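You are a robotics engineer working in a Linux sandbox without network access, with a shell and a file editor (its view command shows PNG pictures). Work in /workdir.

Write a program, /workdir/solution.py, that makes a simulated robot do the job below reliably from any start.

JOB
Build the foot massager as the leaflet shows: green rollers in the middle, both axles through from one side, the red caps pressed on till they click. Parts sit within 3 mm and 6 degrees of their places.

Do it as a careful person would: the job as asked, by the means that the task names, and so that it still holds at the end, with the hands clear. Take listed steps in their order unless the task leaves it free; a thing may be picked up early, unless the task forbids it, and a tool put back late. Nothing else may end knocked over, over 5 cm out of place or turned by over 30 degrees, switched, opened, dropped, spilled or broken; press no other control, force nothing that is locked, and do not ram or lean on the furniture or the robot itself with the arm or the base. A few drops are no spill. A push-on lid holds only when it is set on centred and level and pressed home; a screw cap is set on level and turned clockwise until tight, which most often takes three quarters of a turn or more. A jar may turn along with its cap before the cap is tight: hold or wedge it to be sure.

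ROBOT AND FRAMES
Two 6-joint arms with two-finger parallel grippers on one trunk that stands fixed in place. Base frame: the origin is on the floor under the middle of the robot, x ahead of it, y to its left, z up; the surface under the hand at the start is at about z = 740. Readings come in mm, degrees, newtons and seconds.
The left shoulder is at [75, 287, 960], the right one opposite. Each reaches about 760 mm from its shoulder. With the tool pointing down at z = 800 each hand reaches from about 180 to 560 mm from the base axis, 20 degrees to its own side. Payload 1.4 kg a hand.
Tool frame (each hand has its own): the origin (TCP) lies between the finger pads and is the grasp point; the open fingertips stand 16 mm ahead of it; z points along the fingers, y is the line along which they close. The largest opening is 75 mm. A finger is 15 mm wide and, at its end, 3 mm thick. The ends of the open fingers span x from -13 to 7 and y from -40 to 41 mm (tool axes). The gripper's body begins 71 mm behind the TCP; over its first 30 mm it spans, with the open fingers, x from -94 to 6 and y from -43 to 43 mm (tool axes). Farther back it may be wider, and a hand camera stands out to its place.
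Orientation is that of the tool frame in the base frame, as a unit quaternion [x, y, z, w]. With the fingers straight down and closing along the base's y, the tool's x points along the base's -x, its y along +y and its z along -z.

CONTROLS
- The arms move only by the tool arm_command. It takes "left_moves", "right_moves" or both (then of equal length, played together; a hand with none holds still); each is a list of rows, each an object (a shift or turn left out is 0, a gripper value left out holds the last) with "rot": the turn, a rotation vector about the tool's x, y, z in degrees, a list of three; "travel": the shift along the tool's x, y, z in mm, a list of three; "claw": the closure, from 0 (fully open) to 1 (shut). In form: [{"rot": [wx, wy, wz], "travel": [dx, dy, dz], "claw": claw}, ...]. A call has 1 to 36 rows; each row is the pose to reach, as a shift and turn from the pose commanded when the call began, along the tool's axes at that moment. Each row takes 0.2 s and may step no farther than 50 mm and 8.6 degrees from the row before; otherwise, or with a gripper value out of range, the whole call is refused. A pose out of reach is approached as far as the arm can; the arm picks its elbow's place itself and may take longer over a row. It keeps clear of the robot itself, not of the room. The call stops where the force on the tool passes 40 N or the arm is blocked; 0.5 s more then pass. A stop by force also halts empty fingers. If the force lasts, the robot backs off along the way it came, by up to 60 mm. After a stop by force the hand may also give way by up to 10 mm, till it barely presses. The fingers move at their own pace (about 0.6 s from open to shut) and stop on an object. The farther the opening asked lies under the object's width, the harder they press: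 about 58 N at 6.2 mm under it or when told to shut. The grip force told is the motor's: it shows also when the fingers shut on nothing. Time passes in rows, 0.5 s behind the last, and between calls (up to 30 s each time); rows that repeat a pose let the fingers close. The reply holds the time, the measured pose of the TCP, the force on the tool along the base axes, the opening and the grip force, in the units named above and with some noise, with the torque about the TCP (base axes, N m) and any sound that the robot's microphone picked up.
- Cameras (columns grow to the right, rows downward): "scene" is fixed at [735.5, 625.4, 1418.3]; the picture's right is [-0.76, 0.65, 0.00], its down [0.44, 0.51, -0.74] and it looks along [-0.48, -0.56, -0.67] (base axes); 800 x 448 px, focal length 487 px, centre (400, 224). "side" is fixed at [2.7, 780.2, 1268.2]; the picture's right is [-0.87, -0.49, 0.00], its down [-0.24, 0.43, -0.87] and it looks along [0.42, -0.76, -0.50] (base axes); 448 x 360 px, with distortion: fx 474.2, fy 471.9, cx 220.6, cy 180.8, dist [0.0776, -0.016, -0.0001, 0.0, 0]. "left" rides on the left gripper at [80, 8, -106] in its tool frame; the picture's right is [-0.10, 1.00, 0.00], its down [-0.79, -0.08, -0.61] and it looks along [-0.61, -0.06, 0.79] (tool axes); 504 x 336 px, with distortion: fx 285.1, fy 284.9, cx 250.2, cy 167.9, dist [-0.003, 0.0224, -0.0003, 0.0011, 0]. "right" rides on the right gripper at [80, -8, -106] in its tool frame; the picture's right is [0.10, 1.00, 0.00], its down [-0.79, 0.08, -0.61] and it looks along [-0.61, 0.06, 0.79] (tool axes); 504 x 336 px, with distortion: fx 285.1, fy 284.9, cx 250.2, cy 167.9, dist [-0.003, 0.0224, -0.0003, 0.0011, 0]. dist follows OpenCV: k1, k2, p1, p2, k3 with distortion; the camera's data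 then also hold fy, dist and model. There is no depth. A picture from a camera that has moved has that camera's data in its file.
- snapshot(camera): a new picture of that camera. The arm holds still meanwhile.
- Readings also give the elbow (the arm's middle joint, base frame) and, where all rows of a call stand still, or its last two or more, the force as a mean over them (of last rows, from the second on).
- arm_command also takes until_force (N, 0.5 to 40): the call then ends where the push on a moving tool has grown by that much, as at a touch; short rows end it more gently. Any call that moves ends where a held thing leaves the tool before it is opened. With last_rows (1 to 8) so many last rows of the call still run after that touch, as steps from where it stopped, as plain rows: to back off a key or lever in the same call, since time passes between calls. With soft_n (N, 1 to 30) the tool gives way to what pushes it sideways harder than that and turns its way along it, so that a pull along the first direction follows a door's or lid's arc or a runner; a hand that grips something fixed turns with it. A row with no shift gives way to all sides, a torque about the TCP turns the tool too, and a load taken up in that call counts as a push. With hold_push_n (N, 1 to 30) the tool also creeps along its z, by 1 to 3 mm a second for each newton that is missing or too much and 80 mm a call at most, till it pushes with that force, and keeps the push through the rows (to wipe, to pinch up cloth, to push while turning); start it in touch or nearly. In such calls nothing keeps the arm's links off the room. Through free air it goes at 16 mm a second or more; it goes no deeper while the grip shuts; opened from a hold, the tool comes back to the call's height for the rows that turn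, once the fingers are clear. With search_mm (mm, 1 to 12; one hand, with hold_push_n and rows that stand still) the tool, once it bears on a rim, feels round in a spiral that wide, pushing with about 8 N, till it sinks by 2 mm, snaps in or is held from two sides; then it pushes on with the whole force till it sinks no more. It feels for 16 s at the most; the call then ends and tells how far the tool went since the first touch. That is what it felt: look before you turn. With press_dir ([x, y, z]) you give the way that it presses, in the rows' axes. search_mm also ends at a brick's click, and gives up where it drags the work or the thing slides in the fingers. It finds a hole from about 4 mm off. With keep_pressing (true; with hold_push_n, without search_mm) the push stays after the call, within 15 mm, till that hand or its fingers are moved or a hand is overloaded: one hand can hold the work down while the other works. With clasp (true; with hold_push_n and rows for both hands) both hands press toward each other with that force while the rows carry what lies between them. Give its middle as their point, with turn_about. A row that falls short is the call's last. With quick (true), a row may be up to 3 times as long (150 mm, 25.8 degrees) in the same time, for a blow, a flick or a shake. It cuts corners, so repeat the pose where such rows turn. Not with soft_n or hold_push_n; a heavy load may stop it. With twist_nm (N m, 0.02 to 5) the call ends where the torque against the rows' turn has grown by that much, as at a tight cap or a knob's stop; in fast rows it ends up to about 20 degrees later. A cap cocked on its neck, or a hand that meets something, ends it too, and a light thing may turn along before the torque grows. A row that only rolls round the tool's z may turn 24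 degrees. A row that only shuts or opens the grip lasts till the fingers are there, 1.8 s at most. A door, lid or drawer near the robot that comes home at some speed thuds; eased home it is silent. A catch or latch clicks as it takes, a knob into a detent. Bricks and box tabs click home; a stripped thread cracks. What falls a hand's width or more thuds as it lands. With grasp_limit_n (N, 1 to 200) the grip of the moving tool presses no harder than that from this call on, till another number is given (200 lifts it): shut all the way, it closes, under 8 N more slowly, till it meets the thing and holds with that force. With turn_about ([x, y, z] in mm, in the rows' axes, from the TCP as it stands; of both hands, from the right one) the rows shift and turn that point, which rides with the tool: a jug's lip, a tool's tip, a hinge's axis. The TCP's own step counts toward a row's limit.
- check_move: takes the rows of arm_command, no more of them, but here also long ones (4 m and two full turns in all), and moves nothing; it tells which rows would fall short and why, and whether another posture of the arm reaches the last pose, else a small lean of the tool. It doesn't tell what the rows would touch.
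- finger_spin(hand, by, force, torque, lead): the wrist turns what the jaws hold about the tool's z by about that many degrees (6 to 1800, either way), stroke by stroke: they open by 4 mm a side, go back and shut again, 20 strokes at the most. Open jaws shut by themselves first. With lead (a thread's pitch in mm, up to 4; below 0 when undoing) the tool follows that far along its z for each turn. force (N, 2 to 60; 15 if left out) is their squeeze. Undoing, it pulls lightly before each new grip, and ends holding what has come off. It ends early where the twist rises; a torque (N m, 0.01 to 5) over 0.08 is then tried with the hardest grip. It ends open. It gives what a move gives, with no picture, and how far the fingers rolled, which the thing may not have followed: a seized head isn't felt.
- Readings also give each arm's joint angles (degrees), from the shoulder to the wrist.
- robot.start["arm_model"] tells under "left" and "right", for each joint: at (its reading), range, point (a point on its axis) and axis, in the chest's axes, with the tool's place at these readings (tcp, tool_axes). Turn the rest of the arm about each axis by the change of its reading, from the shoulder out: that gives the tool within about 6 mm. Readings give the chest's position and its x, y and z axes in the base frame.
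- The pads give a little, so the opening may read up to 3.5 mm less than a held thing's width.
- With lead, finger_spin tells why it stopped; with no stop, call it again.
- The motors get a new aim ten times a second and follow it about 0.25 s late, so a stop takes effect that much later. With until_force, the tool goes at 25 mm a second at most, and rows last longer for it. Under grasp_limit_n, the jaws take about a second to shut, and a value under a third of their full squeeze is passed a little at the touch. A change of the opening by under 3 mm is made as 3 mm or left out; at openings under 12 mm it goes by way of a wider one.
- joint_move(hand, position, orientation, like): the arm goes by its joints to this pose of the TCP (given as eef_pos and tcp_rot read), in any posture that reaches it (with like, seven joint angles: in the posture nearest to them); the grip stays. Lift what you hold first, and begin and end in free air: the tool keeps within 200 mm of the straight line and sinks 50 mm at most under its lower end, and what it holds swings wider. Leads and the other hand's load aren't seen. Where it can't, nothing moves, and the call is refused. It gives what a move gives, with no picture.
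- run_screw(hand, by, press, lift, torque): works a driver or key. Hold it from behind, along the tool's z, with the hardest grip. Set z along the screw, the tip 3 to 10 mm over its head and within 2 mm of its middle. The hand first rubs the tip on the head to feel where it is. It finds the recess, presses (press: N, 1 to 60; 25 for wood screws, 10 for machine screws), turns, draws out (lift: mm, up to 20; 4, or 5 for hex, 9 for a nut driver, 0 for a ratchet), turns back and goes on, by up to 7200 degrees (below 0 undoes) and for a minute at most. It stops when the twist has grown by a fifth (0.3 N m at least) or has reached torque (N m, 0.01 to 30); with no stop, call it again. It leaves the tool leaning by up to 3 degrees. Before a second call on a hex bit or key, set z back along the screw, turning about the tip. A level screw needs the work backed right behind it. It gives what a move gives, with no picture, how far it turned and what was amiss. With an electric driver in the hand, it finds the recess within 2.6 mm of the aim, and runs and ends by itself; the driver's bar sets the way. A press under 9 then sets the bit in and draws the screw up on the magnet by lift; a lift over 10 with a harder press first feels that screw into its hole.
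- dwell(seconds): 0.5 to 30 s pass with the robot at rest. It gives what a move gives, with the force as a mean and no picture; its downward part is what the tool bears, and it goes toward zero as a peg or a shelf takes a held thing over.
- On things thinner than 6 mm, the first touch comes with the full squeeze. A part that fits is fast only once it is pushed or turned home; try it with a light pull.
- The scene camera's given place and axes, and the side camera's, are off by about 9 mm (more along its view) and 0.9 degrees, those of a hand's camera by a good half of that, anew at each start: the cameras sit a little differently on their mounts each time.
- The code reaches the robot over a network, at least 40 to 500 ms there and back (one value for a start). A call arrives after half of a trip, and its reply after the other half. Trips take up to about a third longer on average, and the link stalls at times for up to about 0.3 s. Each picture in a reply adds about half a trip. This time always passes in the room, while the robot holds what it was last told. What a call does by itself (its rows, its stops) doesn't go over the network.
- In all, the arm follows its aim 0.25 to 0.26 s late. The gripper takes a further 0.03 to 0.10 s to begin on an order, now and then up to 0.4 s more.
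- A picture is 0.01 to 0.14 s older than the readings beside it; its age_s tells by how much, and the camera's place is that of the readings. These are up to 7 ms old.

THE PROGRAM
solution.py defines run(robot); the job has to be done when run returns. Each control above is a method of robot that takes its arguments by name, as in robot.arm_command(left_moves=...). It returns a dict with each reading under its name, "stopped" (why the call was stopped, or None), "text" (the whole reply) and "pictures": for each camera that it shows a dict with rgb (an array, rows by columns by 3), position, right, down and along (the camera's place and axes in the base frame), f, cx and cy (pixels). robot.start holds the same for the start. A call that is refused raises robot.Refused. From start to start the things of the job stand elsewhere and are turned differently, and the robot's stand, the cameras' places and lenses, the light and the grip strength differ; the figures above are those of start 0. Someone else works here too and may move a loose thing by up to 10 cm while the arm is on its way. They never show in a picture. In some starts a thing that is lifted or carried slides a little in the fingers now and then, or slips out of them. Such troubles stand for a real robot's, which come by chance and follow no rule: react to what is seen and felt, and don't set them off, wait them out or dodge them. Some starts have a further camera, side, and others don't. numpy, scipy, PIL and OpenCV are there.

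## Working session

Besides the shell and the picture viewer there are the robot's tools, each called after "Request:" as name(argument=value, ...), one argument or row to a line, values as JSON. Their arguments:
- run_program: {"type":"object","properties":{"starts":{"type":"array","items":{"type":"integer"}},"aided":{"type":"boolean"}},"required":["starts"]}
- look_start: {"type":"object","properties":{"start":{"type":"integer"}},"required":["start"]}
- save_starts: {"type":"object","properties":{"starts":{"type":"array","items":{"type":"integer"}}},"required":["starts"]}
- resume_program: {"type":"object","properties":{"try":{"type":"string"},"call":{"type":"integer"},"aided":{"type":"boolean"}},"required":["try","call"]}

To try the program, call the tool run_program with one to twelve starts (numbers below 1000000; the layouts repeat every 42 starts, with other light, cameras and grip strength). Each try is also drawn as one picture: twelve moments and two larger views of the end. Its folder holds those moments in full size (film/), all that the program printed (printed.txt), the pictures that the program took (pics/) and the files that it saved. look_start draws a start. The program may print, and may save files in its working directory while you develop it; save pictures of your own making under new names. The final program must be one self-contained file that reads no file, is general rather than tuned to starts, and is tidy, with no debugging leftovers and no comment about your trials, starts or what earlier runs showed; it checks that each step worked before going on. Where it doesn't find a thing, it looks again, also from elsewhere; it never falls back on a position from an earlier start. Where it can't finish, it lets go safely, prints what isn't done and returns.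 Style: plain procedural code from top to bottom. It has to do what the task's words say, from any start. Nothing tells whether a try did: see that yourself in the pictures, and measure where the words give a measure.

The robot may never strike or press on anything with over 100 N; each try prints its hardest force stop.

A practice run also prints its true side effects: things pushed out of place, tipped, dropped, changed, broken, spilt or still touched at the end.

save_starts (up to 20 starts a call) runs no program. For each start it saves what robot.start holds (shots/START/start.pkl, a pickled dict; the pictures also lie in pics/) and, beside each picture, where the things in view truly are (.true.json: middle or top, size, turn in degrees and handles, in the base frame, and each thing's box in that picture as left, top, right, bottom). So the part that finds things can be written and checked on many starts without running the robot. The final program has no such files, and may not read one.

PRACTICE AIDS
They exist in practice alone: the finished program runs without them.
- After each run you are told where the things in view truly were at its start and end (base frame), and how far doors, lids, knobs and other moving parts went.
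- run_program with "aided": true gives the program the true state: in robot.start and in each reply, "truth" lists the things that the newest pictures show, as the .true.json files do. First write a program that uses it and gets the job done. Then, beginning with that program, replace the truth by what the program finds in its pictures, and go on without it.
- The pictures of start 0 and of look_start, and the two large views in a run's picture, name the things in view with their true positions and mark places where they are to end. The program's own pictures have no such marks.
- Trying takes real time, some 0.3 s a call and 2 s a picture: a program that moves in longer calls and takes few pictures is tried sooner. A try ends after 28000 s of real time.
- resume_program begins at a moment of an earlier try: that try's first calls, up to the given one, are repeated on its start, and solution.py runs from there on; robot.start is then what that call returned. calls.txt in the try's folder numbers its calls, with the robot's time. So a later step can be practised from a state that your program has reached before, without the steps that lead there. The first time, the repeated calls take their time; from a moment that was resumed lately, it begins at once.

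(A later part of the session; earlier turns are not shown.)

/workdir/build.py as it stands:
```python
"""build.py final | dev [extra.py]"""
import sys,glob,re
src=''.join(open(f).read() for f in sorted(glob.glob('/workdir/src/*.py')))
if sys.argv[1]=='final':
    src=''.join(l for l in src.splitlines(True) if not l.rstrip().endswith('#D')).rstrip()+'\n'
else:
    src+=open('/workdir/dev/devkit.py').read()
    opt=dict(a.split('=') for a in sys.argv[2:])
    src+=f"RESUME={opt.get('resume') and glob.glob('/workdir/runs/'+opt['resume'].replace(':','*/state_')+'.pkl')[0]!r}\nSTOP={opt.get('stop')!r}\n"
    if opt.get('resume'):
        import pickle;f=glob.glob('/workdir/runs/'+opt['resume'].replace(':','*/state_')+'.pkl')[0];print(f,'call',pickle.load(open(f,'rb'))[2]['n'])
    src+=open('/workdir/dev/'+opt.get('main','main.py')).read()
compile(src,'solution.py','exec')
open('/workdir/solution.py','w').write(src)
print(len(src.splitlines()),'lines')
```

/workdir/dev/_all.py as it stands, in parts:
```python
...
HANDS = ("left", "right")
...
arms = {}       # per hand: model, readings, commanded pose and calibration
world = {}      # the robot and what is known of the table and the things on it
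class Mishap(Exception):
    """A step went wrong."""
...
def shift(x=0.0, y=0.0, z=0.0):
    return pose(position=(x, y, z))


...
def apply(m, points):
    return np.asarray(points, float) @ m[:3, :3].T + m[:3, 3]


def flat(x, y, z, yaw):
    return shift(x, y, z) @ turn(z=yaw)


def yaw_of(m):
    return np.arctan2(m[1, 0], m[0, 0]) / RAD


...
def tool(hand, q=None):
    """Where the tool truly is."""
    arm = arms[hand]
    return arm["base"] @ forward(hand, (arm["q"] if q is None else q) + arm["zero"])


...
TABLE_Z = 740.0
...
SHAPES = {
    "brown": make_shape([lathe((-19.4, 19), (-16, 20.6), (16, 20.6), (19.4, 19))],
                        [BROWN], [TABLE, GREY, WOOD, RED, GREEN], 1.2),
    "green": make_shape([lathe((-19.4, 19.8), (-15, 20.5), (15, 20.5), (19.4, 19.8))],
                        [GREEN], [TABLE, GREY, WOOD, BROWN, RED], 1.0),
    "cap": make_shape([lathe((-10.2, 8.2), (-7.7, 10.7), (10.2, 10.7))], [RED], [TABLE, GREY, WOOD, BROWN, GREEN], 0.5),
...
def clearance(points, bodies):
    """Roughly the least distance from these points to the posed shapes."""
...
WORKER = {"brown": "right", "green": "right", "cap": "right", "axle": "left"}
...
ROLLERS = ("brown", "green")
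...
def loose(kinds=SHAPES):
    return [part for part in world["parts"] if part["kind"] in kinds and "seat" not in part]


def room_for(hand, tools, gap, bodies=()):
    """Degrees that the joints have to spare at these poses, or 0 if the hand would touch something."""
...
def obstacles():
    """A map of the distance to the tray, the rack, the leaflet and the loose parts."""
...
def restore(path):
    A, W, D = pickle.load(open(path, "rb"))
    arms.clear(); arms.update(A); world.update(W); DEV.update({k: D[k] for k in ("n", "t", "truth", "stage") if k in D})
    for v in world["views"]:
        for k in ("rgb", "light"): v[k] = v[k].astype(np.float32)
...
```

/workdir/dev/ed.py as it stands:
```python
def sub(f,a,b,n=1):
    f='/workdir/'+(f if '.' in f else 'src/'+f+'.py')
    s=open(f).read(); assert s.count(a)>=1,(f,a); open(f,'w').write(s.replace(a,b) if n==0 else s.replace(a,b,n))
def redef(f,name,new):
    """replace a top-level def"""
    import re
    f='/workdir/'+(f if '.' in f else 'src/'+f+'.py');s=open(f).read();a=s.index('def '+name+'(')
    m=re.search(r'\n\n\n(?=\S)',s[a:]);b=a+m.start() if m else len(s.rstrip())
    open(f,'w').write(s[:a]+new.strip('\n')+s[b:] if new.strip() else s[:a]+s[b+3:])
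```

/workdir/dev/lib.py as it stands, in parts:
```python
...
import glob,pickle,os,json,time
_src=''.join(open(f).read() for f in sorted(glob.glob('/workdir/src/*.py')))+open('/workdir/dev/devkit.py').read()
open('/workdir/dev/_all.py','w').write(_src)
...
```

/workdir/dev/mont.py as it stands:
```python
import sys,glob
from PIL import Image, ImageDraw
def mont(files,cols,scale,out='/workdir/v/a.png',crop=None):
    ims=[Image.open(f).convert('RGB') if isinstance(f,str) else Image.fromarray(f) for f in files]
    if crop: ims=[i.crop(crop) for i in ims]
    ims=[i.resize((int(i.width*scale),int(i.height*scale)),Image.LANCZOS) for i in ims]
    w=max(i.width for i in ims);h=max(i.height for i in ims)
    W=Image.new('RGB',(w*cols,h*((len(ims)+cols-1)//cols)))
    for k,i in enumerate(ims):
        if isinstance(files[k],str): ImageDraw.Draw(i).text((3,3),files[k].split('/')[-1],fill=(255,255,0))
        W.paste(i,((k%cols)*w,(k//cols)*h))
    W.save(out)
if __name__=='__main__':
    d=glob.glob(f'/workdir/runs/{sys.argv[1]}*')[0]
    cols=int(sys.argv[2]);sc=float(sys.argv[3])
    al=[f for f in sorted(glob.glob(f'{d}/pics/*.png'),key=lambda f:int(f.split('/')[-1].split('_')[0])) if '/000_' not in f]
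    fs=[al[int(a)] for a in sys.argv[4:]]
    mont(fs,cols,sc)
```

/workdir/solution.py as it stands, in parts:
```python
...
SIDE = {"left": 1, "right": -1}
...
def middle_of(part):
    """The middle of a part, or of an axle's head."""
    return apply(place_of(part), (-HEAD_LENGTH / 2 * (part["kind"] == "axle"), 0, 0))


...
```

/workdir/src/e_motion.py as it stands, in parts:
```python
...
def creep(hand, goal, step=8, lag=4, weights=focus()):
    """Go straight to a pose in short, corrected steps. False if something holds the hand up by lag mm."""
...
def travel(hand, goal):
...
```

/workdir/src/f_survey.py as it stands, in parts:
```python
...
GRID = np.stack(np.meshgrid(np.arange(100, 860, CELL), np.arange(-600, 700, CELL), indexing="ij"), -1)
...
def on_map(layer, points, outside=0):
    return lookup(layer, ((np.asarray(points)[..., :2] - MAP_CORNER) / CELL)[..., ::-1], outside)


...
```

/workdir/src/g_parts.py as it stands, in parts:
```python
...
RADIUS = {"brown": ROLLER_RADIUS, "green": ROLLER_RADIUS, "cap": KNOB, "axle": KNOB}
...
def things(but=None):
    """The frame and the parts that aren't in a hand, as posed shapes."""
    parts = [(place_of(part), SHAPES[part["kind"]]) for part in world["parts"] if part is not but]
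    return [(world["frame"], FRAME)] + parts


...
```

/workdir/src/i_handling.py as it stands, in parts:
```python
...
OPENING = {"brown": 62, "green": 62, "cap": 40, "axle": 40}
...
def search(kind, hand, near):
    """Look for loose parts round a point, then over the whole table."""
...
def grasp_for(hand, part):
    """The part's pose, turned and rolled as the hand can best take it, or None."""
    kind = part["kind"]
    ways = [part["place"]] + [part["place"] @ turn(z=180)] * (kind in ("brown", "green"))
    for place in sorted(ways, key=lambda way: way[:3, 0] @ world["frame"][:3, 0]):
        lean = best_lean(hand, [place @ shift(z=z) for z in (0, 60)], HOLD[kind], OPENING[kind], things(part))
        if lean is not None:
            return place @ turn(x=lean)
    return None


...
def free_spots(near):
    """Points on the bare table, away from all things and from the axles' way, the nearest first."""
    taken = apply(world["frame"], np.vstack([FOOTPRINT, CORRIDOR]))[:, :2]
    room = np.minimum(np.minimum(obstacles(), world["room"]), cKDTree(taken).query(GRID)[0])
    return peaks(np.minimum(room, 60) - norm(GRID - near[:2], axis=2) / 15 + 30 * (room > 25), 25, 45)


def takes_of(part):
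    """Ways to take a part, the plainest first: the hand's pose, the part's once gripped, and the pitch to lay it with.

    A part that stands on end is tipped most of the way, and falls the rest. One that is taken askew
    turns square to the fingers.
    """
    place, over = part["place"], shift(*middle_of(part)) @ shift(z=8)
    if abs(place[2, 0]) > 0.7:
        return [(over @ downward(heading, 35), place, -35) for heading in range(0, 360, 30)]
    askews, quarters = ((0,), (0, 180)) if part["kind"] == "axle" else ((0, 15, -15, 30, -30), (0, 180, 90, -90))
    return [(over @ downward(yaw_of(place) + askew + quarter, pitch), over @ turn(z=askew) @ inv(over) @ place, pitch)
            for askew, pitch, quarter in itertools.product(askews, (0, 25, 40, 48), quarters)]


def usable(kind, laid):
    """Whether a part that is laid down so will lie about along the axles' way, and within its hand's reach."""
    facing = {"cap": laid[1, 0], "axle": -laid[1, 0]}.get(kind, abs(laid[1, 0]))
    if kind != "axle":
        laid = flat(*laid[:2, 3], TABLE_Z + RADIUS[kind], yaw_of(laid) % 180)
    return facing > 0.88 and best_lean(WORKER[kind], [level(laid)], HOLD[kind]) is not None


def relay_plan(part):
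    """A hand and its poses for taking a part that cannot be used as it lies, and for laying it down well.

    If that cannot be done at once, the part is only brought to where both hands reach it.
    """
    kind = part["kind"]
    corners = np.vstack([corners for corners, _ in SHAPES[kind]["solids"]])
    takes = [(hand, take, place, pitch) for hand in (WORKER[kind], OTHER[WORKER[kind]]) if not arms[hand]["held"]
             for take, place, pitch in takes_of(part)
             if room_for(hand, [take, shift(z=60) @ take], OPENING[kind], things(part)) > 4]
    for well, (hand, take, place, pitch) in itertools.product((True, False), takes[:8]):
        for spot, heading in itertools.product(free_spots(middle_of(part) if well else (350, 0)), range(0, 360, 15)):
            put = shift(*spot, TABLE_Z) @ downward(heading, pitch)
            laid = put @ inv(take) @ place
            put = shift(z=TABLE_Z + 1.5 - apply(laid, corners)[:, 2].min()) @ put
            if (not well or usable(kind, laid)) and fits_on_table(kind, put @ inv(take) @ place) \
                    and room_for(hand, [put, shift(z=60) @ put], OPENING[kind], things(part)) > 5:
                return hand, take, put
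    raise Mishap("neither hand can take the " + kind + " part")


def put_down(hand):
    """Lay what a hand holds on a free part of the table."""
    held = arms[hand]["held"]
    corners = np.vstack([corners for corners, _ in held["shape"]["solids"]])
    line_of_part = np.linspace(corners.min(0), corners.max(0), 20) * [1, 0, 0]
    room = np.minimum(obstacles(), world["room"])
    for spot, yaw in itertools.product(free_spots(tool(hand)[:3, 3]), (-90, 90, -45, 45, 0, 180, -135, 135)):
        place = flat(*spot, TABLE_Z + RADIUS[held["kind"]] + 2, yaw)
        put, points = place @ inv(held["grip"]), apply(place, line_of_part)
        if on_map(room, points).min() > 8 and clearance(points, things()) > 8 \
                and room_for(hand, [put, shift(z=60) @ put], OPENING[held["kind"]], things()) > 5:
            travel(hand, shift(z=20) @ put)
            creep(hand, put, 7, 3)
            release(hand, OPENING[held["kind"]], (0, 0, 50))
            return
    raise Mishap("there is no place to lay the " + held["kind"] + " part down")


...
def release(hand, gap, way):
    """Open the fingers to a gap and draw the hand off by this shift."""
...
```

```bash
cd /workdir; cat > /tmp/e5.py <<'E'
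import sys; sys.path.insert(0,'/workdir/dev')
from ed import *
sub('i_handling','''def takes_of(part):''','''def corners_of(kind):
    return np.vstack([corners for corners, _ in SHAPES[kind]["solids"]])


def can_lay(hand, kind, place, put, room):
    """Whether a hand at the pose put can lay a part at this place, given a map of the free table."""
    points = apply(place, np.linspace(corners_of(kind).min(0), corners_of(kind).max(0), 20) * [1, 0, 0])
    return (on_map(room, points).min() > 8 and clearance(points, things()) > 8
            and room_for(hand, [put, shift(z=60) @ put], OPENING[kind], things()) > 5)


def takes_of(part):''')
sub('i_handling','''    facing = {"cap": laid[1, 0], "axle": -laid[1, 0]}.get(kind, abs(laid[1, 0]))
    if kind != "axle":
''','''    facing = -laid[1, 0] if kind == "axle" else laid[1, 0]
    if kind in ROLLERS or abs(laid[2, 0]) > 0.2:
        facing = abs(facing)
    if kind != "axle":
''')
sub('i_handling','''    kind = part["kind"]
    corners = np.vstack([corners for corners, _ in SHAPES[kind]["solids"]])
    takes =''','''    kind, room = part["kind"], np.minimum(obstacles(), world["room"])
    takes =''')
sub('i_handling','''            put = shift(z=TABLE_Z + 1.5 - apply(laid, corners)[:, 2].min()) @ put
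            if (not well or usable(kind, laid)) and fits_on_table(kind, put @ inv(take) @ place) \\
                    and room_for(hand, [put, shift(z=60) @ put], OPENING[kind], things(part)) > 5:
                return hand, take, put
''','''            rest = shift(z=TABLE_Z + 1.5 - apply(laid, corners_of(kind))[:, 2].min())
            if (not well or usable(kind, rest @ laid)) and can_lay(hand, kind, rest @ laid, rest @ put, room):
                return hand, take, rest @ put
''')
redef('i_handling','put_down','''
def lower_onto_table(hand, put):
    travel(hand, shift(z=20) @ put)
    creep(hand, put, 7, 3)
    release(hand, OPENING[arms[hand]["held"]["kind"]], (0, 0, 50))


def put_down(hand):
    """Lay what a hand holds on a free part of the table."""
    kind, grip = arms[hand]["held"]["kind"], arms[hand]["held"]["grip"]
    room = np.minimum(obstacles(), world["room"])
    for spot, yaw in itertools.product(free_spots(tool(hand)[:3, 3]), (-90, 90, -45, 45, 0, 180, -135, 135)):
        place = flat(*spot, TABLE_Z + RADIUS[kind] + 2, yaw)
        if can_lay(hand, kind, place, place @ inv(grip), room):
            lower_onto_table(hand, place @ inv(grip))
            return
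    raise Mishap("there is no place to lay the " + kind + " part down")
''')
sub('i_handling','''        travel(hand, shift(z=20) @ put)
        creep(hand, put, 7, 3)
    release(hand, OPENING[kind], (0, 0, 50))
    search(''','''        lower_onto_table(hand, put)
    else:
        release(hand, OPENING[kind], (0, 0, 50))
    search(''')
E
python3 /tmp/e5.py; ls runs/038_start15/state*; cat > /tmp/t3.py <<'E'
import sys; sys.path.insert(0,'/workdir/dev')
from lib import *
f=sorted(glob.glob('/workdir/runs/038_start15/state_mishap*'))[-1]
restore(f)
print([(p['kind'],p['place'][:3,3],round(yaw_of(p['place'])),p['place'][2,0]) for p in loose()])
for h in HANDS: print(arms[h]['held'])
part=loose(['green'])[0]
t=time.time();h,take,put=relay_plan(part);print(h,take[:3,3],take[:3,2],put[:3,3],put[:3,2],time.time()-t)
rng=np.random.default_rng(0)
for kind in ('green','cap','axle'):
  for i in range(14):
    xy=GRID[world['room']>15];xy=xy[on_map(obstacles(),xy)>25];xy=xy[norm(xy-world['frame'][:2,3],axis=1)>110];p=xy[rng.integers(len(xy))]
    part=dict(kind=kind,place=flat(*p,TABLE_Z+RADIUS[kind],rng.uniform(0,360)))
    t=time.time()
    if grasp_for(WORKER[kind],part) is not None: r='direct'
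    else:
        try: h,take,put=relay_plan(part); r=(h,take[:3,2],put[:3,3],put[:3,2])
        except Mishap: r='NONE'
    print(kind,p,round(yaw_of(part['place'])),r,round(time.time()-t,1))
E
python3 /tmp/t3.py
```

```text
runs/038_start15/state_mishap355.pkl
runs/038_start15/state_mishap442.pkl
runs/038_start15/state_mishap455.pkl
runs/038_start15/state_mishap461.pkl
runs/038_start15/state_mishap467.pkl
runs/038_start15/state_mishap473.pkl
runs/038_start15/state_mishap479.pkl
runs/038_start15/state_mishap485.pkl
runs/038_start15/state_mishap491.pkl
runs/038_start15/state_placed.pkl
runs/038_start15/state_row1.pkl
runs/038_start15/state_studied.pkl
[('cap', array([ 341.63, -222.86,  756.6 ]), 88, np.float64(0.0)), ('cap', array([ 336.93, -113.8 ,  751.31]), 94, np.float64(0.0)), ('axle', array([305.76, 400.55, 757.85]), -90, np.float64(0.018536027496290172)), ('green', array([657.14, -50.88, 765.25]), -10, np.float64(0.0))]
None
None
right [657.14 -50.88 773.25] [ 0.7   0.26 -0.67] [572. -36. 770.] [ 0.19  0.72 -0.67] 0.6566188335418701
green [ 676. -520.] 97 ('right', array([ 0.74, -0.1 , -0.67]), array([ 640., -488.,  770.]), array([ 0.72, -0.19, -0.67])) 0.9
green [ 556. -152.] 15 direct 0.0
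green [ 244. -388.] -67 direct 0.0
green [216. 452.] -31 NONE 0.4
green [496. 360.] -97 ('left', array([-0., -0., -1.]), array([260., -68., 770.]), array([-0., -0., -1.])) 13.1
green [544. -52.] -164 direct 0.0
green [524. -32.] -66 direct 0.0
green [744. 596.] 1 NONE 0.5
green [440. 628.] 12 ('left', array([ 0., -0., -1.]), array([260., -68., 770.]), array([-0., -0., -1.])) 12.8
green [ 680. -276.] -97 ('right', array([ 0.64, -0.08, -0.77]), array([ 680., -276.,  770.]), array([ 0.64,  0.  , -0.77])) 0.6
green [ 672. -304.] -49 ('right', array([ 0.56,  0.49, -0.67]), array([ 672., -304.,  770.]), array([ 0.74,  0.  , -0.67])) 0.5
green [288. 164.] -165 ('right', array([-0.11,  0.41, -0.91]), array([260., 120., 770.]), array([-0.41,  0.11, -0.91])) 0.4
green [244. 228.] 152 ('right', array([ 0.09,  0.41, -0.91]), array([260., 136., 770.]), array([-0.41,  0.11, -0.91])) 0.5
green [ 388. -340.] 10 direct 0.0
cap [ 212. -176.] -119 NONE 0.3
cap [ 264. -396.] -127 direct 0.0
cap [ 356. -360.] 138 ('right', array([ 0., -0., -1.]), array([ 356. , -364. ,  760.2]), array([-0., -0., -1.])) 0.4
cap [ 548. -272.] -1 direct 0.0
cap [640. 564.] -113 NONE 0.4
cap [ 812. -352.] -126 NONE 0.4
cap [ 668. -464.] 140 ('right', array([ 0.58, -0.27, -0.77]), array([260. , -68. , 760.2]), array([ 0.17,  0.62, -0.77])) 2.0
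cap [576. 492.] 49 ('left', array([ 0.28,  0.32, -0.91]), array([260. , -68. , 760.2]), array([-0.41, -0.11, -0.91])) 7.0
cap [532. 104.] -171 ('left', array([ 0.42,  0.07, -0.91]), array([520. ,  60. , 760.2]), array([-0.  , -0.42, -0.91])) 0.6
cap [592.  20.] 112 ('right', array([ 0.6 ,  0.24, -0.77]), array([572. , -32. , 760.2]), array([ 0.64,  0.  , -0.77])) 0.6
cap [456. 476.] -40 ('left', array([ 0., -0., -1.]), array([260. , -68. , 760.2]), array([-0., -0., -1.])) 7.2
cap [488. 228.] -24 ('left', array([ 0., -0., -1.]), array([520. ,  88. , 760.2]), array([ 0.,  0., -1.])) 0.7
cap [508. 668.] -154 ('left', array([ 0.58,  0.28, -0.77]), array([260. , -68. , 760.2]), array([-0.  , -0.64, -0.77])) 5.6
cap [420. 608.] 116 ('left', array([-0.,  0., -1.]), array([260. , -68. , 760.2]), array([-0., -0., -1.])) 6.9
axle [ 592. -216.] 122 ('right', array([ 0.34, -0.55, -0.77]), array([260. , -68. , 760.2]), array([ 0.17,  0.62, -0.77])) 1.0
axle [ 540. -440.] 141 ('right', array([ 0.33, -0.27, -0.91]), array([260. , -68. , 760.2]), array([ 0.11,  0.41, -0.91])) 1.8
axle [404. 448.] 82 direct 0.0
axle [704. 464.] -136 NONE 0.1
axle [232. -68.] -60 NONE 0.1
axle [ 248. -516.] -77 ('right', array([ 0., -0., -1.]), array([260. , -68. , 760.2]), array([ 0.,  0., -1.])) 1.0
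axle [ 400. -568.] -44 ('right', array([ 0., -0., -1.]), array([260. , -68. , 760.2]), array([ 0.,  0., -1.])) 2.7
axle [340. 508.] 21 ('left', array([ 0.,  0., -1.]), array([344. , 552. , 760.2]), array([ 0., -0., -1.])) 0.2
axle [568. 616.] 54 ('left', array([ 0.38,  0.52, -0.77]), array([260. , -68. , 760.2]), array([-0.  , -0.64, -0.77])) 0.9
axle [408. 556.] 162 direct 0.0
axle [ 708. -120.] 83 NONE 0.1
axle [ 636. -352.] 19 ('right', array([ 0.4 ,  0.14, -0.91]), array([260. , -68. , 760.2]), array([ 0.  ,  0.42, -0.91])) 1.9
axle [528. 124.] 71 ('left', array([ 0.,  0., -1.]), array([512. , 344. , 760.2]), array([-0., -0., -1.])) 0.6
axle [448. -52.] 33 ('left', array([ 0.54,  0.35, -0.77]), array([524. , 112. , 760.2]), array([-0.17, -0.62, -0.77])) 0.5
```

```bash
cd /workdir; cat > /tmp/e6.py <<'E'
import sys; sys.path.insert(0,'/workdir/dev')
from ed import *
sub('i_handling','''        for spot, heading in itertools.product(free_spots(middle_of(part) if well else (350, 0)), range(0, 360, 15)):
''','''        for spot, heading in itertools.product(spots, range(0, 360, 15)):
''')
sub('i_handling','''    takes = [(hand, take, place, pitch) for hand''','''    spots = free_spots((380, SIDE[WORKER[kind]] * 100))
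    takes = [(hand, take, place, pitch) for hand''')
E
python3 /tmp/e6.py; python3 /tmp/t3.py | cut -c1-170 | head -20; python3 build.py dev; python3 -m pyflakes solution.py 2>/dev/null | head
```

```text
[('cap', array([ 341.63, -222.86,  756.6 ]), 88, np.float64(0.0)), ('cap', array([ 336.93, -113.8 ,  751.31]), 94, np.float64(0.0)), ('axle', array([305.76, 400.55, 757.8
None
None
right [657.14 -50.88 773.25] [ 0.7   0.26 -0.67] [260. -76. 770.] [ 0.19  0.72 -0.67] 0.4857807159423828
green [ 676. -520.] 97 ('right', array([ 0.74, -0.1 , -0.67]), array([532., -24., 770.]), array([ 0.72, -0.19, -0.67])) 0.6
green [ 556. -152.] 15 direct 0.0
green [ 244. -388.] -67 direct 0.0
green [216. 452.] -31 NONE 0.4
green [496. 360.] -97 ('left', array([-0., -0., -1.]), array([260., -76., 770.]), array([-0., -0., -1.])) 0.5
green [544. -52.] -164 direct 0.0
green [524. -32.] -66 direct 0.0
green [744. 596.] 1 NONE 0.5
green [440. 628.] 12 ('left', array([ 0.41,  0.09, -0.91]), array([260., -76., 770.]), array([-0.11, -0.41, -0.91])) 1.0
green [ 680. -276.] -97 ('right', array([ 0.64, -0.08, -0.77]), array([484., -20., 770.]), array([ 0.64,  0.  , -0.77])) 0.6
green [ 672. -304.] -49 ('right', array([ 0.56,  0.49, -0.67]), array([532., -24., 770.]), array([ 0.72, -0.19, -0.67])) 0.7
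green [288. 164.] -165 ('right', array([-0.11,  0.41, -0.91]), array([484., -20., 770.]), array([ 0.42,  0.  , -0.91])) 0.5
green [244. 228.] 152 ('right', array([ 0.09,  0.41, -0.91]), array([484., -20., 770.]), array([ 0.42,  0.  , -0.91])) 0.5
green [ 388. -340.] 10 direct 0.0
cap [ 212. -176.] -119 NONE 0.4
cap [ 264. -396.] -127 direct 0.0
2236 lines
```

Request:
run_program(
  starts=[9,15,5,23,4,6,8,10],
  aided=true,
)

```text
start 9: the program ran to its end; ended at 1896 s after 946 calls; force stops 0; side effects: none; picture: runs/039_start9/film.png
truly, at the start (base frame, mm): massager frame middle [391.0, 137.0, 767.0], turned 77.0 degrees; ribbed roller middle [476.0, -70.0, 772.0], turned 65.0 degrees; studded roller middle [476.0, -210.0, 772.0], turned -96.0 degrees; ribbed roller middle [401.0, -140.0, 772.0], turned -145.0 degrees; ribbed roller middle [401.0, -210.0, 772.0], turned -158.0 degrees; studded roller middle [401.0, -70.0, 772.0], turned -12.0 degrees; ribbed roller middle [476.0, -140.0, 772.0], turned -96.0 degrees; steel axle middle [304.0, 371.0, 760.0], turned 0.0 degrees; steel axle middle [358.0, 371.0, 760.0], turned 0.0 degrees; axle cap middle [341.0, -111.0, 761.0], turned 90.0 degrees; axle cap middle [351.0, -213.0, 759.0], turned -89.0 degrees; leaflet middle [651.0, 202.0, 873.0], turned -88.0 degrees
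truly, at the end (base frame, mm): massager frame middle [309.0, 94.0, 767.0], turned 86.0 degrees; ribbed roller middle [345.0, 132.0, 774.0], turned -4.0 degrees; studded roller middle [276.0, 97.0, 774.0], turned -4.0 degrees; ribbed roller middle [273.0, 54.0, 774.0], turned -4.0 degrees; ribbed roller middle [339.0, 52.0, 774.0], turned -4.0 degrees; studded roller middle [342.0, 92.0, 774.0], turned -4.0 degrees; ribbed roller middle [279.0, 137.0, 774.0], turned -4.0 degrees; steel axle middle [276.0, 99.0, 775.0], turned -4.0 degrees; steel axle middle [342.0, 94.0, 775.0], turned -4.0 degrees; axle cap middle [335.0, 5.0, 775.0], turned 174.0 degrees; axle cap middle [270.0, 9.0, 775.0], turned -4.0 degrees; leaflet middle [651.0, 202.0, 873.0], turned -88.0 degrees
Mishap: the brown part has slipped out
Mishap: the brown part isn't where it was
Mishap: the axle part is not to be seen in the hand
Mishap: the axle part is not to be seen in the hand
Mishap: the axle part is not to be seen in the hand
Mishap: the axle part is not to be seen in the hand
Mishap: the brown part had to be laid afresh
Mishap: the brown part had to be laid afresh
BUILT

start 15: the program ran to its end; ended at 1282 s after 704 calls; force stops 0; side effects: none; picture: runs/039_start15/film.png
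truly, at the start (base frame, mm): massager frame middle [355.0, 111.0, 767.0], turned -147.0 degrees; ribbed roller middle [476.0, -120.0, 772.0], turned 65.0 degrees; studded roller middle [476.0, -260.0, 772.0], turned -96.0 degrees; ribbed roller middle [401.0, -190.0, 772.0], turned -145.0 degrees; ribbed roller middle [401.0, -260.0, 772.0], turned -158.0 degrees; studded roller middle [401.0, -120.0, 772.0], turned -12.0 degrees; ribbed roller middle [476.0, -190.0, 772.0], turned -96.0 degrees; steel axle middle [304.0, 321.0, 760.0], turned 0.0 degrees; steel axle middle [358.0, 321.0, 760.0], turned 0.0 degrees; axle cap middle [334.0, -113.0, 759.0], turned -85.0 degrees; axle cap middle [341.0, -221.0, 761.0], turned 90.0 degrees; leaflet middle [707.0, 198.0, 873.0], turned -78.0 degrees
truly, at the end (base frame, mm): massager frame middle [300.0, 36.0, 767.0], turned -91.0 degrees; ribbed roller middle [334.0, 77.0, 774.0], turned -1.0 degrees; studded roller middle [267.0, 35.0, 774.0], turned -1.0 degrees; ribbed roller middle [333.0, -7.0, 774.0], turned -1.0 degrees; ribbed roller middle [267.0, -6.0, 774.0], turned -1.0 degrees; studded roller middle [333.0, 34.0, 774.0], turned -1.0 degrees; ribbed roller middle [268.0, 77.0, 774.0], turned -1.0 degrees; steel axle middle [267.0, 38.0, 775.0], turned -1.0 degrees; steel axle middle [333.0, 37.0, 775.0], turned -1.0 degrees; axle cap middle [332.0, -52.0, 775.0], turned 0.0 degrees; axle cap middle [266.0, -51.0, 775.0], turned 179.0 degrees
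BUILT

start 5: the program ran to its end; ended at 1029 s after 588 calls; force stops 0; side effects: none; picture: runs/039_start5/film.png
truly, at the start (base frame, mm): massager frame middle [421.0, 209.0, 767.0], turned -85.0 degrees; ribbed roller middle [476.0, -20.0, 772.0], turned 65.0 degrees; studded roller middle [476.0, -160.0, 772.0], turned -96.0 degrees; ribbed roller middle [401.0, -90.0, 772.0], turned -145.0 degrees; ribbed roller middle [401.0, -160.0, 772.0], turned -158.0 degrees; studded roller middle [401.0, -20.0, 772.0], turned -12.0 degrees; ribbed roller middle [476.0, -90.0, 772.0], turned -96.0 degrees; steel axle middle [304.0, 421.0, 760.0], turned 0.0 degrees; steel axle middle [358.0, 421.0, 760.0], turned 0.0 degrees; axle cap middle [341.0, -61.0, 761.0], turned 90.0 degrees; axle cap middle [341.0, -121.0, 761.0], turned 90.0 degrees; leaflet middle [668.0, 219.0, 873.0], turned -96.0 degrees
truly, at the end (base frame, mm): massager frame middle [365.0, 120.0, 767.0], turned -111.0 degrees; ribbed roller middle [409.0, 142.0, 774.0], turned -21.0 degrees; studded roller middle [333.0, 129.0, 774.0], turned -21.0 degrees; ribbed roller middle [381.0, 68.0, 774.0], turned -21.0 degrees; ribbed roller middle [319.0, 92.0, 774.0], turned -21.0 degrees; studded roller middle [395.0, 105.0, 774.0], turned -21.0 degrees; ribbed roller middle [347.0, 165.0, 774.0], turned -21.0 degrees; steel axle middle [335.0, 135.0, 775.0], turned -21.0 degrees; steel axle middle [397.0, 110.0, 775.0], turned -21.0 degrees; axle cap middle [365.0, 26.0, 775.0], turned 159.0 degrees; axle cap middle [249.0, 13.0, 751.0], turned 1.0 degrees; leaflet middle [668.0, 219.0, 873.0], turned -96.0 degrees
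Mishap: there is no free way for the left hand
Mishap: there is no free way for the right hand
Mishap: there is no free way for the right hand
Mishap: there is no free way for the right hand
Mishap: there is no free way for the right hand
Mishap: there is no free way for the right hand
Mishap: there is no free way for the right hand
Mishap: there is no free way for the right hand
Mishap: there is no free way for the right hand
NOT DONE cap-1

start 23: the program ran to its end; ended at 1331 s after 956 calls; force stops 0; side effects: none; picture: runs/039_start23/film.png
truly, at the start (base frame, mm): massager frame middle [528.0, -15.0, 767.0], turned 88.0 degrees; ribbed roller middle [576.0, -170.0, 772.0], turned 65.0 degrees; studded roller middle [576.0, -310.0, 772.0], turned -96.0 degrees; ribbed roller middle [501.0, -240.0, 772.0], turned -145.0 degrees; ribbed roller middle [501.0, -310.0, 772.0], turned -158.0 degrees; studded roller middle [501.0, -170.0, 772.0], turned -12.0 degrees; ribbed roller middle [576.0, -240.0, 772.0], turned -96.0 degrees; steel axle middle [404.0, 271.0, 760.0], turned 0.0 degrees; steel axle middle [458.0, 271.0, 760.0], turned 0.0 degrees; axle cap middle [441.0, -211.0, 761.0], turned 90.0 degrees; axle cap middle [441.0, -271.0, 761.0], turned 90.0 degrees
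truly, at the end (base frame, mm): massager frame middle [387.0, -1.0, 767.0], turned 89.0 degrees; ribbed roller middle [421.0, 39.0, 774.0], turned 179.0 degrees; studded roller middle [354.0, 0.0, 774.0], turned 179.0 degrees; ribbed roller middle [419.0, -43.0, 774.0], turned 179.0 degrees; ribbed roller middle [353.0, -41.0, 774.0], turned -1.0 degrees; studded roller middle [420.0, -2.0, 774.0], turned 179.0 degrees; ribbed roller middle [355.0, 40.0, 774.0], turned 179.0 degrees; steel axle middle [354.0, 3.0, 775.0], turned -1.0 degrees; steel axle middle [420.0, 1.0, 775.0], turned -1.0 degrees; axle cap middle [418.0, -88.0, 775.0], turned -1.0 degrees; axle cap middle [352.0, -86.0, 775.0], turned -1.0 degrees
Mishap: the rollers don't stay evenly spaced
BUILT

start 4: the program ran to its end; ended at 1074 s after 713 calls; force stops 0; side effects: none; picture: runs/039_start4/film.png
truly, at the start (base frame, mm): massager frame middle [476.0, -39.0, 767.0], turned 142.0 degrees; ribbed roller middle [526.0, -220.0, 772.0], turned 65.0 degrees; studded roller middle [526.0, -360.0, 772.0], turned -96.0 degrees; ribbed roller middle [451.0, -290.0, 772.0], turned -145.0 degrees; ribbed roller middle [451.0, -360.0, 772.0], turned -158.0 degrees; studded roller middle [451.0, -220.0, 772.0], turned -12.0 degrees; ribbed roller middle [526.0, -290.0, 772.0], turned -95.0 degrees; steel axle middle [353.0, 221.0, 760.0], turned 0.0 degrees; steel axle middle [407.0, 221.0, 760.0], turned 0.0 degrees; axle cap middle [391.0, -261.0, 761.0], turned 90.0 degrees; axle cap middle [391.0, -321.0, 761.0], turned 90.0 degrees
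truly, at the end (base frame, mm): massager frame middle [341.0, -47.0, 767.0], turned 89.0 degrees; ribbed roller middle [374.0, -6.0, 774.0], turned 179.0 degrees; studded roller middle [308.0, -48.0, 774.0], turned -1.0 degrees; ribbed roller middle [374.0, -90.0, 774.0], turned -1.0 degrees; ribbed roller middle [307.0, -89.0, 774.0], turned -1.0 degrees; studded roller middle [374.0, -49.0, 774.0], turned 179.0 degrees; ribbed roller middle [308.0, -6.0, 774.0], turned -1.0 degrees; steel axle middle [308.0, -44.0, 775.0], turned -1.0 degrees; steel axle middle [374.0, -45.0, 775.0], turned -1.0 degrees; axle cap middle [373.0, -134.0, 775.0], turned 179.0 degrees; axle cap middle [307.0, -134.0, 775.0], turned 3.0 degrees
BUILT

start 6: the program ran to its end; ended at 1057 s after 734 calls; force stops 0; side effects: none; picture: runs/039_start6/film.png
truly, at the start (base frame, mm): massager frame middle [483.0, 37.0, 767.0], turned -29.0 degrees; ribbed roller middle [476.0, -120.0, 772.0], turned 65.0 degrees; studded roller middle [476.0, -260.0, 772.0], turned -96.0 degrees; ribbed roller middle [401.0, -190.0, 772.0], turned -145.0 degrees; ribbed roller middle [401.0, -260.0, 772.0], turned -158.0 degrees; studded roller middle [401.0, -120.0, 772.0], turned -12.0 degrees; ribbed roller middle [476.0, -190.0, 772.0], turned -96.0 degrees; steel axle middle [304.0, 321.0, 760.0], turned 0.0 degrees; steel axle middle [358.0, 321.0, 760.0], turned 0.0 degrees; axle cap middle [341.0, -161.0, 761.0], turned 90.0 degrees; axle cap middle [341.0, -221.0, 761.0], turned 90.0 degrees
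truly, at the end (base frame, mm): massager frame middle [303.0, 32.0, 767.0], turned -91.0 degrees; ribbed roller middle [337.0, 74.0, 774.0], turned -1.0 degrees; studded roller middle [270.0, 33.0, 774.0], turned -1.0 degrees; ribbed roller middle [336.0, -11.0, 774.0], turned -1.0 degrees; ribbed roller middle [270.0, -7.0, 774.0], turned -1.0 degrees; studded roller middle [336.0, 31.0, 774.0], turned -1.0 degrees; ribbed roller middle [271.0, 74.0, 774.0], turned -1.0 degrees; steel axle middle [270.0, 35.0, 775.0], turned -1.0 degrees; steel axle middle [336.0, 34.0, 775.0], turned -1.0 degrees; axle cap middle [335.0, -56.0, 775.0], turned 179.0 degrees; axle cap middle [269.0, -54.0, 775.0], turned 0.0 degrees
BUILT

start 8: the program ran to its end; ended at 1277 s after 782 calls; force stops 0; side effects: none; picture: runs/039_start8/film.png
truly, at the start (base frame, mm): massager frame middle [468.0, 174.0, 767.0], turned 7.0 degrees; ribbed roller middle [476.0, -220.0, 772.0], turned 65.0 degrees; studded roller middle [476.0, -360.0, 772.0], turned -96.0 degrees; ribbed roller middle [401.0, -290.0, 772.0], turned -145.0 degrees; ribbed roller middle [401.0, -360.0, 772.0], turned -158.0 degrees; studded roller middle [401.0, -220.0, 772.0], turned -12.0 degrees; ribbed roller middle [476.0, -290.0, 772.0], turned -96.0 degrees; steel axle middle [304.0, 221.0, 760.0], turned 0.0 degrees; steel axle middle [358.0, 221.0, 760.0], turned 0.0 degrees; axle cap middle [333.0, -219.0, 759.0], turned -176.0 degrees; axle cap middle [341.0, -321.0, 761.0], turned 90.0 degrees
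truly, at the end (base frame, mm): massager frame middle [299.0, -46.0, 767.0], turned 85.0 degrees; ribbed roller middle [336.0, -9.0, 774.0], turned -5.0 degrees; studded roller middle [266.0, -44.0, 774.0], turned -5.0 degrees; ribbed roller middle [328.0, -90.0, 774.0], turned -5.0 degrees; ribbed roller middle [263.0, -85.0, 774.0], turned -5.0 degrees; studded roller middle [332.0, -48.0, 774.0], turned -5.0 degrees; ribbed roller middle [270.0, -3.0, 774.0], turned -5.0 degrees; steel axle middle [267.0, -41.0, 775.0], turned -5.0 degrees; steel axle middle [332.0, -47.0, 775.0], turned -5.0 degrees; axle cap middle [324.0, -136.0, 775.0], turned 175.0 degrees; axle cap middle [258.0, -130.0, 775.0], turned -2.0 degrees
BUILT

start 10: the program ran to its end; ended at 1364 s after 868 calls; force stops 0; side effects: none; picture: runs/039_start10/film.png
truly, at the start (base frame, mm): massager frame middle [487.0, -1.0, 767.0], turned -104.0 degrees; ribbed roller middle [576.0, -220.0, 772.0], turned 65.0 degrees; studded roller middle [576.0, -360.0, 772.0], turned -96.0 degrees; ribbed roller middle [501.0, -290.0, 772.0], turned -145.0 degrees; ribbed roller middle [501.0, -360.0, 772.0], turned -158.0 degrees; studded roller middle [501.0, -220.0, 772.0], turned -12.0 degrees; ribbed roller middle [576.0, -290.0, 772.0], turned -96.0 degrees; steel axle middle [404.0, 221.0, 760.0], turned 0.0 degrees; steel axle middle [458.0, 221.0, 760.0], turned 0.0 degrees; axle cap middle [441.0, -261.0, 761.0], turned 90.0 degrees; axle cap middle [441.0, -321.0, 761.0], turned 90.0 degrees
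truly, at the end (base frame, mm): massager frame middle [388.0, -56.0, 767.0], turned -91.0 degrees; ribbed roller middle [422.0, -21.0, 774.0], turned 179.0 degrees; studded roller middle [355.0, -59.0, 774.0], turned 179.0 degrees; ribbed roller middle [420.0, -99.0, 774.0], turned -1.0 degrees; ribbed roller middle [354.0, -98.0, 774.0], turned 179.0 degrees; studded roller middle [421.0, -60.0, 774.0], turned -1.0 degrees; ribbed roller middle [356.0, -20.0, 774.0], turned 179.0 degrees; steel axle middle [355.0, -51.0, 775.0], turned -1.0 degrees; steel axle middle [421.0, -54.0, 775.0], turned -1.0 degrees; axle cap middle [403.0, -147.0, 751.0], turned 142.0 degrees; axle cap middle [419.0, -144.0, 775.0], turned -1.0 degrees
Mishap: the cap hasn't clicked
Mishap: the fingers missed the cap part at the frame
Mishap: neither hand can take the cap part
Mishap: neither hand can take the cap part
Mishap: neither hand can take the cap part
Mishap: neither hand can take the cap part
Mishap: neither hand can take the cap part
Mishap: neither hand can take the cap part
Mishap: neither hand can take the cap part
Mishap: neither hand can take the cap part
Mishap: neither hand can take the cap part
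NOT DONE cap-1
```

```bash
cd /workdir; ./lg 039_start5 | awk -F'[[ ]' '$2>=520 || $2==""' | grep -v "settle" | cut -c1-250 | tail -70
```

```text
/workdir/runs/039_start5/
[522 902s] strain left 0.10 [  8.4   1.6   2.2   4.  -13.9   0.1]
[522 902s] strain right 0.50 [  3.7   0.9  -5.6 -16.   -4.9   0. ]
[523 904s] squeeze 4 True [ 2.3 -0.9  0.1 -0.1 -0.1 -0.2] [-2.3 -0.6  1.4  0.   0.4  0.2] -4.21 [-2.9 -0.6 -0.3] [ 4.9 -1.1 -0.2] [0.9 0.4]
[524 905s] squeeze 6 True [ 2.7 -0.1 -0.  -0.   0.  -0.1] [-3.8 -0.2  0.3 -0.1  0.4  0.3] -2.24 [-5.5  3.2  0.2] [ 6.7 -1.7 -0.1] [1.5 0.8]
[525 906s] squeeze 8 True [ 3.  -0.1 -0.1 -0.  -0.1 -0.1] [-3.6 -0.3 -0.4 -0.1  0.1  0. ] -2.15 [-7.5  2.5  0.8] [ 8.8 -1.8  1. ] [2.2 1.1]
[526 907s] squeeze 10 True [ 3.5  0.2 -0.7 -0.1  0.1 -0.1] [-3.6 -0.3 -0.4  0.1 -0.3 -0. ] -1.55 [-9.   3.1  1.1] [ 9.7 -1.8  2. ] [2.6 1.2]
[527 908s] squeeze 12 True [ 3.6  0.2 -0.8 -0.   0.1 -0.2] [-3.5 -0.2 -0.6  0.2 -0.5 -0. ] -1.55 [-10.6   3.5   1.4] [10.7 -2.3  3.8] [3.1 1.4]
[528 910s] squeeze 14 True [ 3.9  0.2 -1.2  0.2  0.1 -0.2] [-3.4 -0.2 -0.7  0.3 -0.5 -0. ] -1.30 [-12.7   1.9   2.3] [12.2 -0.8  4.1] [3.5 1.6]
[529 911s] squeeze 16 True [ 3.9  0.3 -1.2  0.3  0.2 -0.2] [-3.7 -0.1 -0.6  0.1 -0.8 -0.1] -0.99 [-12.3  -0.    1.8] [13.8 -1.3  4.6] [4.  1.8]
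[530 912s] squeeze 18 True [ 4.4  0.2 -1.5  0.3  0.2 -0.3] [-3.8 -0.2 -0.6  0.2 -0.8 -0.1] -0.35 [-13.8  -0.4   1.5] [16.9 -0.3  5.5] [4.4 1.9]
[531 914s] TEXT ['heard: snap']
[531 914s] squeeze 20 True [ 4.8  0.4 -1.8  0.4  0.3 -0.4] [-4.6 -0.2 -0.3  0.1 -0.8 -0.1] 0.89 [-14.8  -1.5   3. ] [18.6 -0.9  3.9] [4.8 2.1]
[532 917s] eased [ 4.3 -2.4 -2.   0.   0.5 -0.6] [-5.5 -1.6  0.2 -0.1 -0.7  0.1] [-2.2, 1.0, -0.5] [0.3, 0.0, 0.5]
[537 926s] TRUTH frame [365.0, 120.0, 767.0] -111.0 ribb[-36.3  33.2  34. ] stud[  3.1 -33.1  34. ] ribb[42.8 33.6 34. ] ribb[ 42.6 -32.9  34. ] stud[ 3.3 33.4 34. ] ribb[-35.6 -32.9  34. ] 
[539 934s]    look right 0 0 0 1
[543 946s] close look cap 86 0.99 2 [ 2.3 -0.7  4.1  0.   0.   1.9]
[543 946s]    hollow 76.73332 72.27785
[550 956s] shut right 20.80
[550 956s] grasped [ 0.5  0.7  0.5  0.1 -0.1 -0.2]
[554 964s] frame seen right 109 0.96 [ 0.6  0.1  0.2  0.1  0.  -0.3]
[554 964s]    look left 0 0 -15 1
[556 968s]    look left 0 0 0 1
[558 973s] frame seen left 118 0.83 [ 0.4  1.1 -0.6  0.1 -0.6 -0.3]
[558 973s] frame seen left 83 0.78 [ 0.   0.1 -0.8  0.  -0.9  0. ]
[558 973s] held seen 0 2 37 1.00 2 [-0.3 -0.2 -0.1 -0.  -0.7 -0.2]
[558 973s] TRUTH frame [365.0, 120.0, 767.0] -111.0 stee[ -3.3 -33.4  35. ] stee[-2.1 33.5 35. ] axle[87.8 33.7 35. ] axle[119.2 -31.4  66. ] thought [118.5 -32.8  65.3]
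[558 973s] MISHAP there is no free way for the left hand 
 ['  File "solution.py", line 825, in travel', '    raise Mishap("there is no free way for the " + hand + " hand")'] frame [365.0, 120.0, 767.0] -111.0 ribb[-36.3  33.2  34. ] stud[  3.1 -33
[560 977s] MISHAP there is no free way for the right hand 
 ['  File "solution.py", line 825, in travel', '    raise Mishap("there is no free way for the " + hand + " hand")'] frame [365.0, 120.0, 767.0] -111.0 ribb[-36.3  33.2  34. ] stud[  3.1 -33
[562 980s] MISHAP there is no free way for the right hand 
 ['  File "solution.py", line 825, in travel', '    raise Mishap("there is no free way for the " + hand + " hand")'] frame [365.0, 120.0, 767.0] -111.0 ribb[-36.3  33.2  34. ] stud[  3.1 -33
[564 983s] MISHAP there is no free way for the right hand 
 ['  File "solution.py", line 825, in travel', '    raise Mishap("there is no free way for the " + hand + " hand")'] frame [365.0, 120.0, 767.0] -111.0 ribb[-36.3  33.2  34. ] stud[  3.1 -33
[566 986s] MISHAP there is no free way for the right hand 
 ['  File "solution.py", line 825, in travel', '    raise Mishap("there is no free way for the " + hand + " hand")'] frame [365.0, 120.0, 767.0] -111.0 ribb[-36.3  33.2  34. ] stud[  3.1 -33
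[568 989s] MISHAP there is no free way for the right hand 
 ['  File "solution.py", line 825, in travel', '    raise Mishap("there is no free way for the " + hand + " hand")'] frame [365.0, 120.0, 767.0] -111.0 ribb[-36.3  33.2  34. ] stud[  3.1 -33
[570 992s] MISHAP there is no free way for the right hand 
 ['  File "solution.py", line 825, in travel', '    raise Mishap("there is no free way for the " + hand + " hand")'] frame [365.0, 120.0, 767.0] -111.0 ribb[-36.3  33.2  34. ] stud[  3.1 -33
[572 995s] MISHAP there is no free way for the right hand 
 ['  File "solution.py", line 825, in travel', '    raise Mishap("there is no free way for the " + hand + " hand")'] frame [365.0, 120.0, 767.0] -111.0 ribb[-36.3  33.2  34. ] stud[  3.1 -33
[574 998s] MISHAP there is no free way for the right hand 
 ['  File "solution.py", line 825, in travel', '    raise Mishap("there is no free way for the " + hand + " hand")'] frame [365.0, 120.0, 767.0] -111.0 ribb[-36.3  33.2  34. ] stud[  3.1 -33
[574 998s] NOT DONE cap-1
[588 1029s] real 993.44
```

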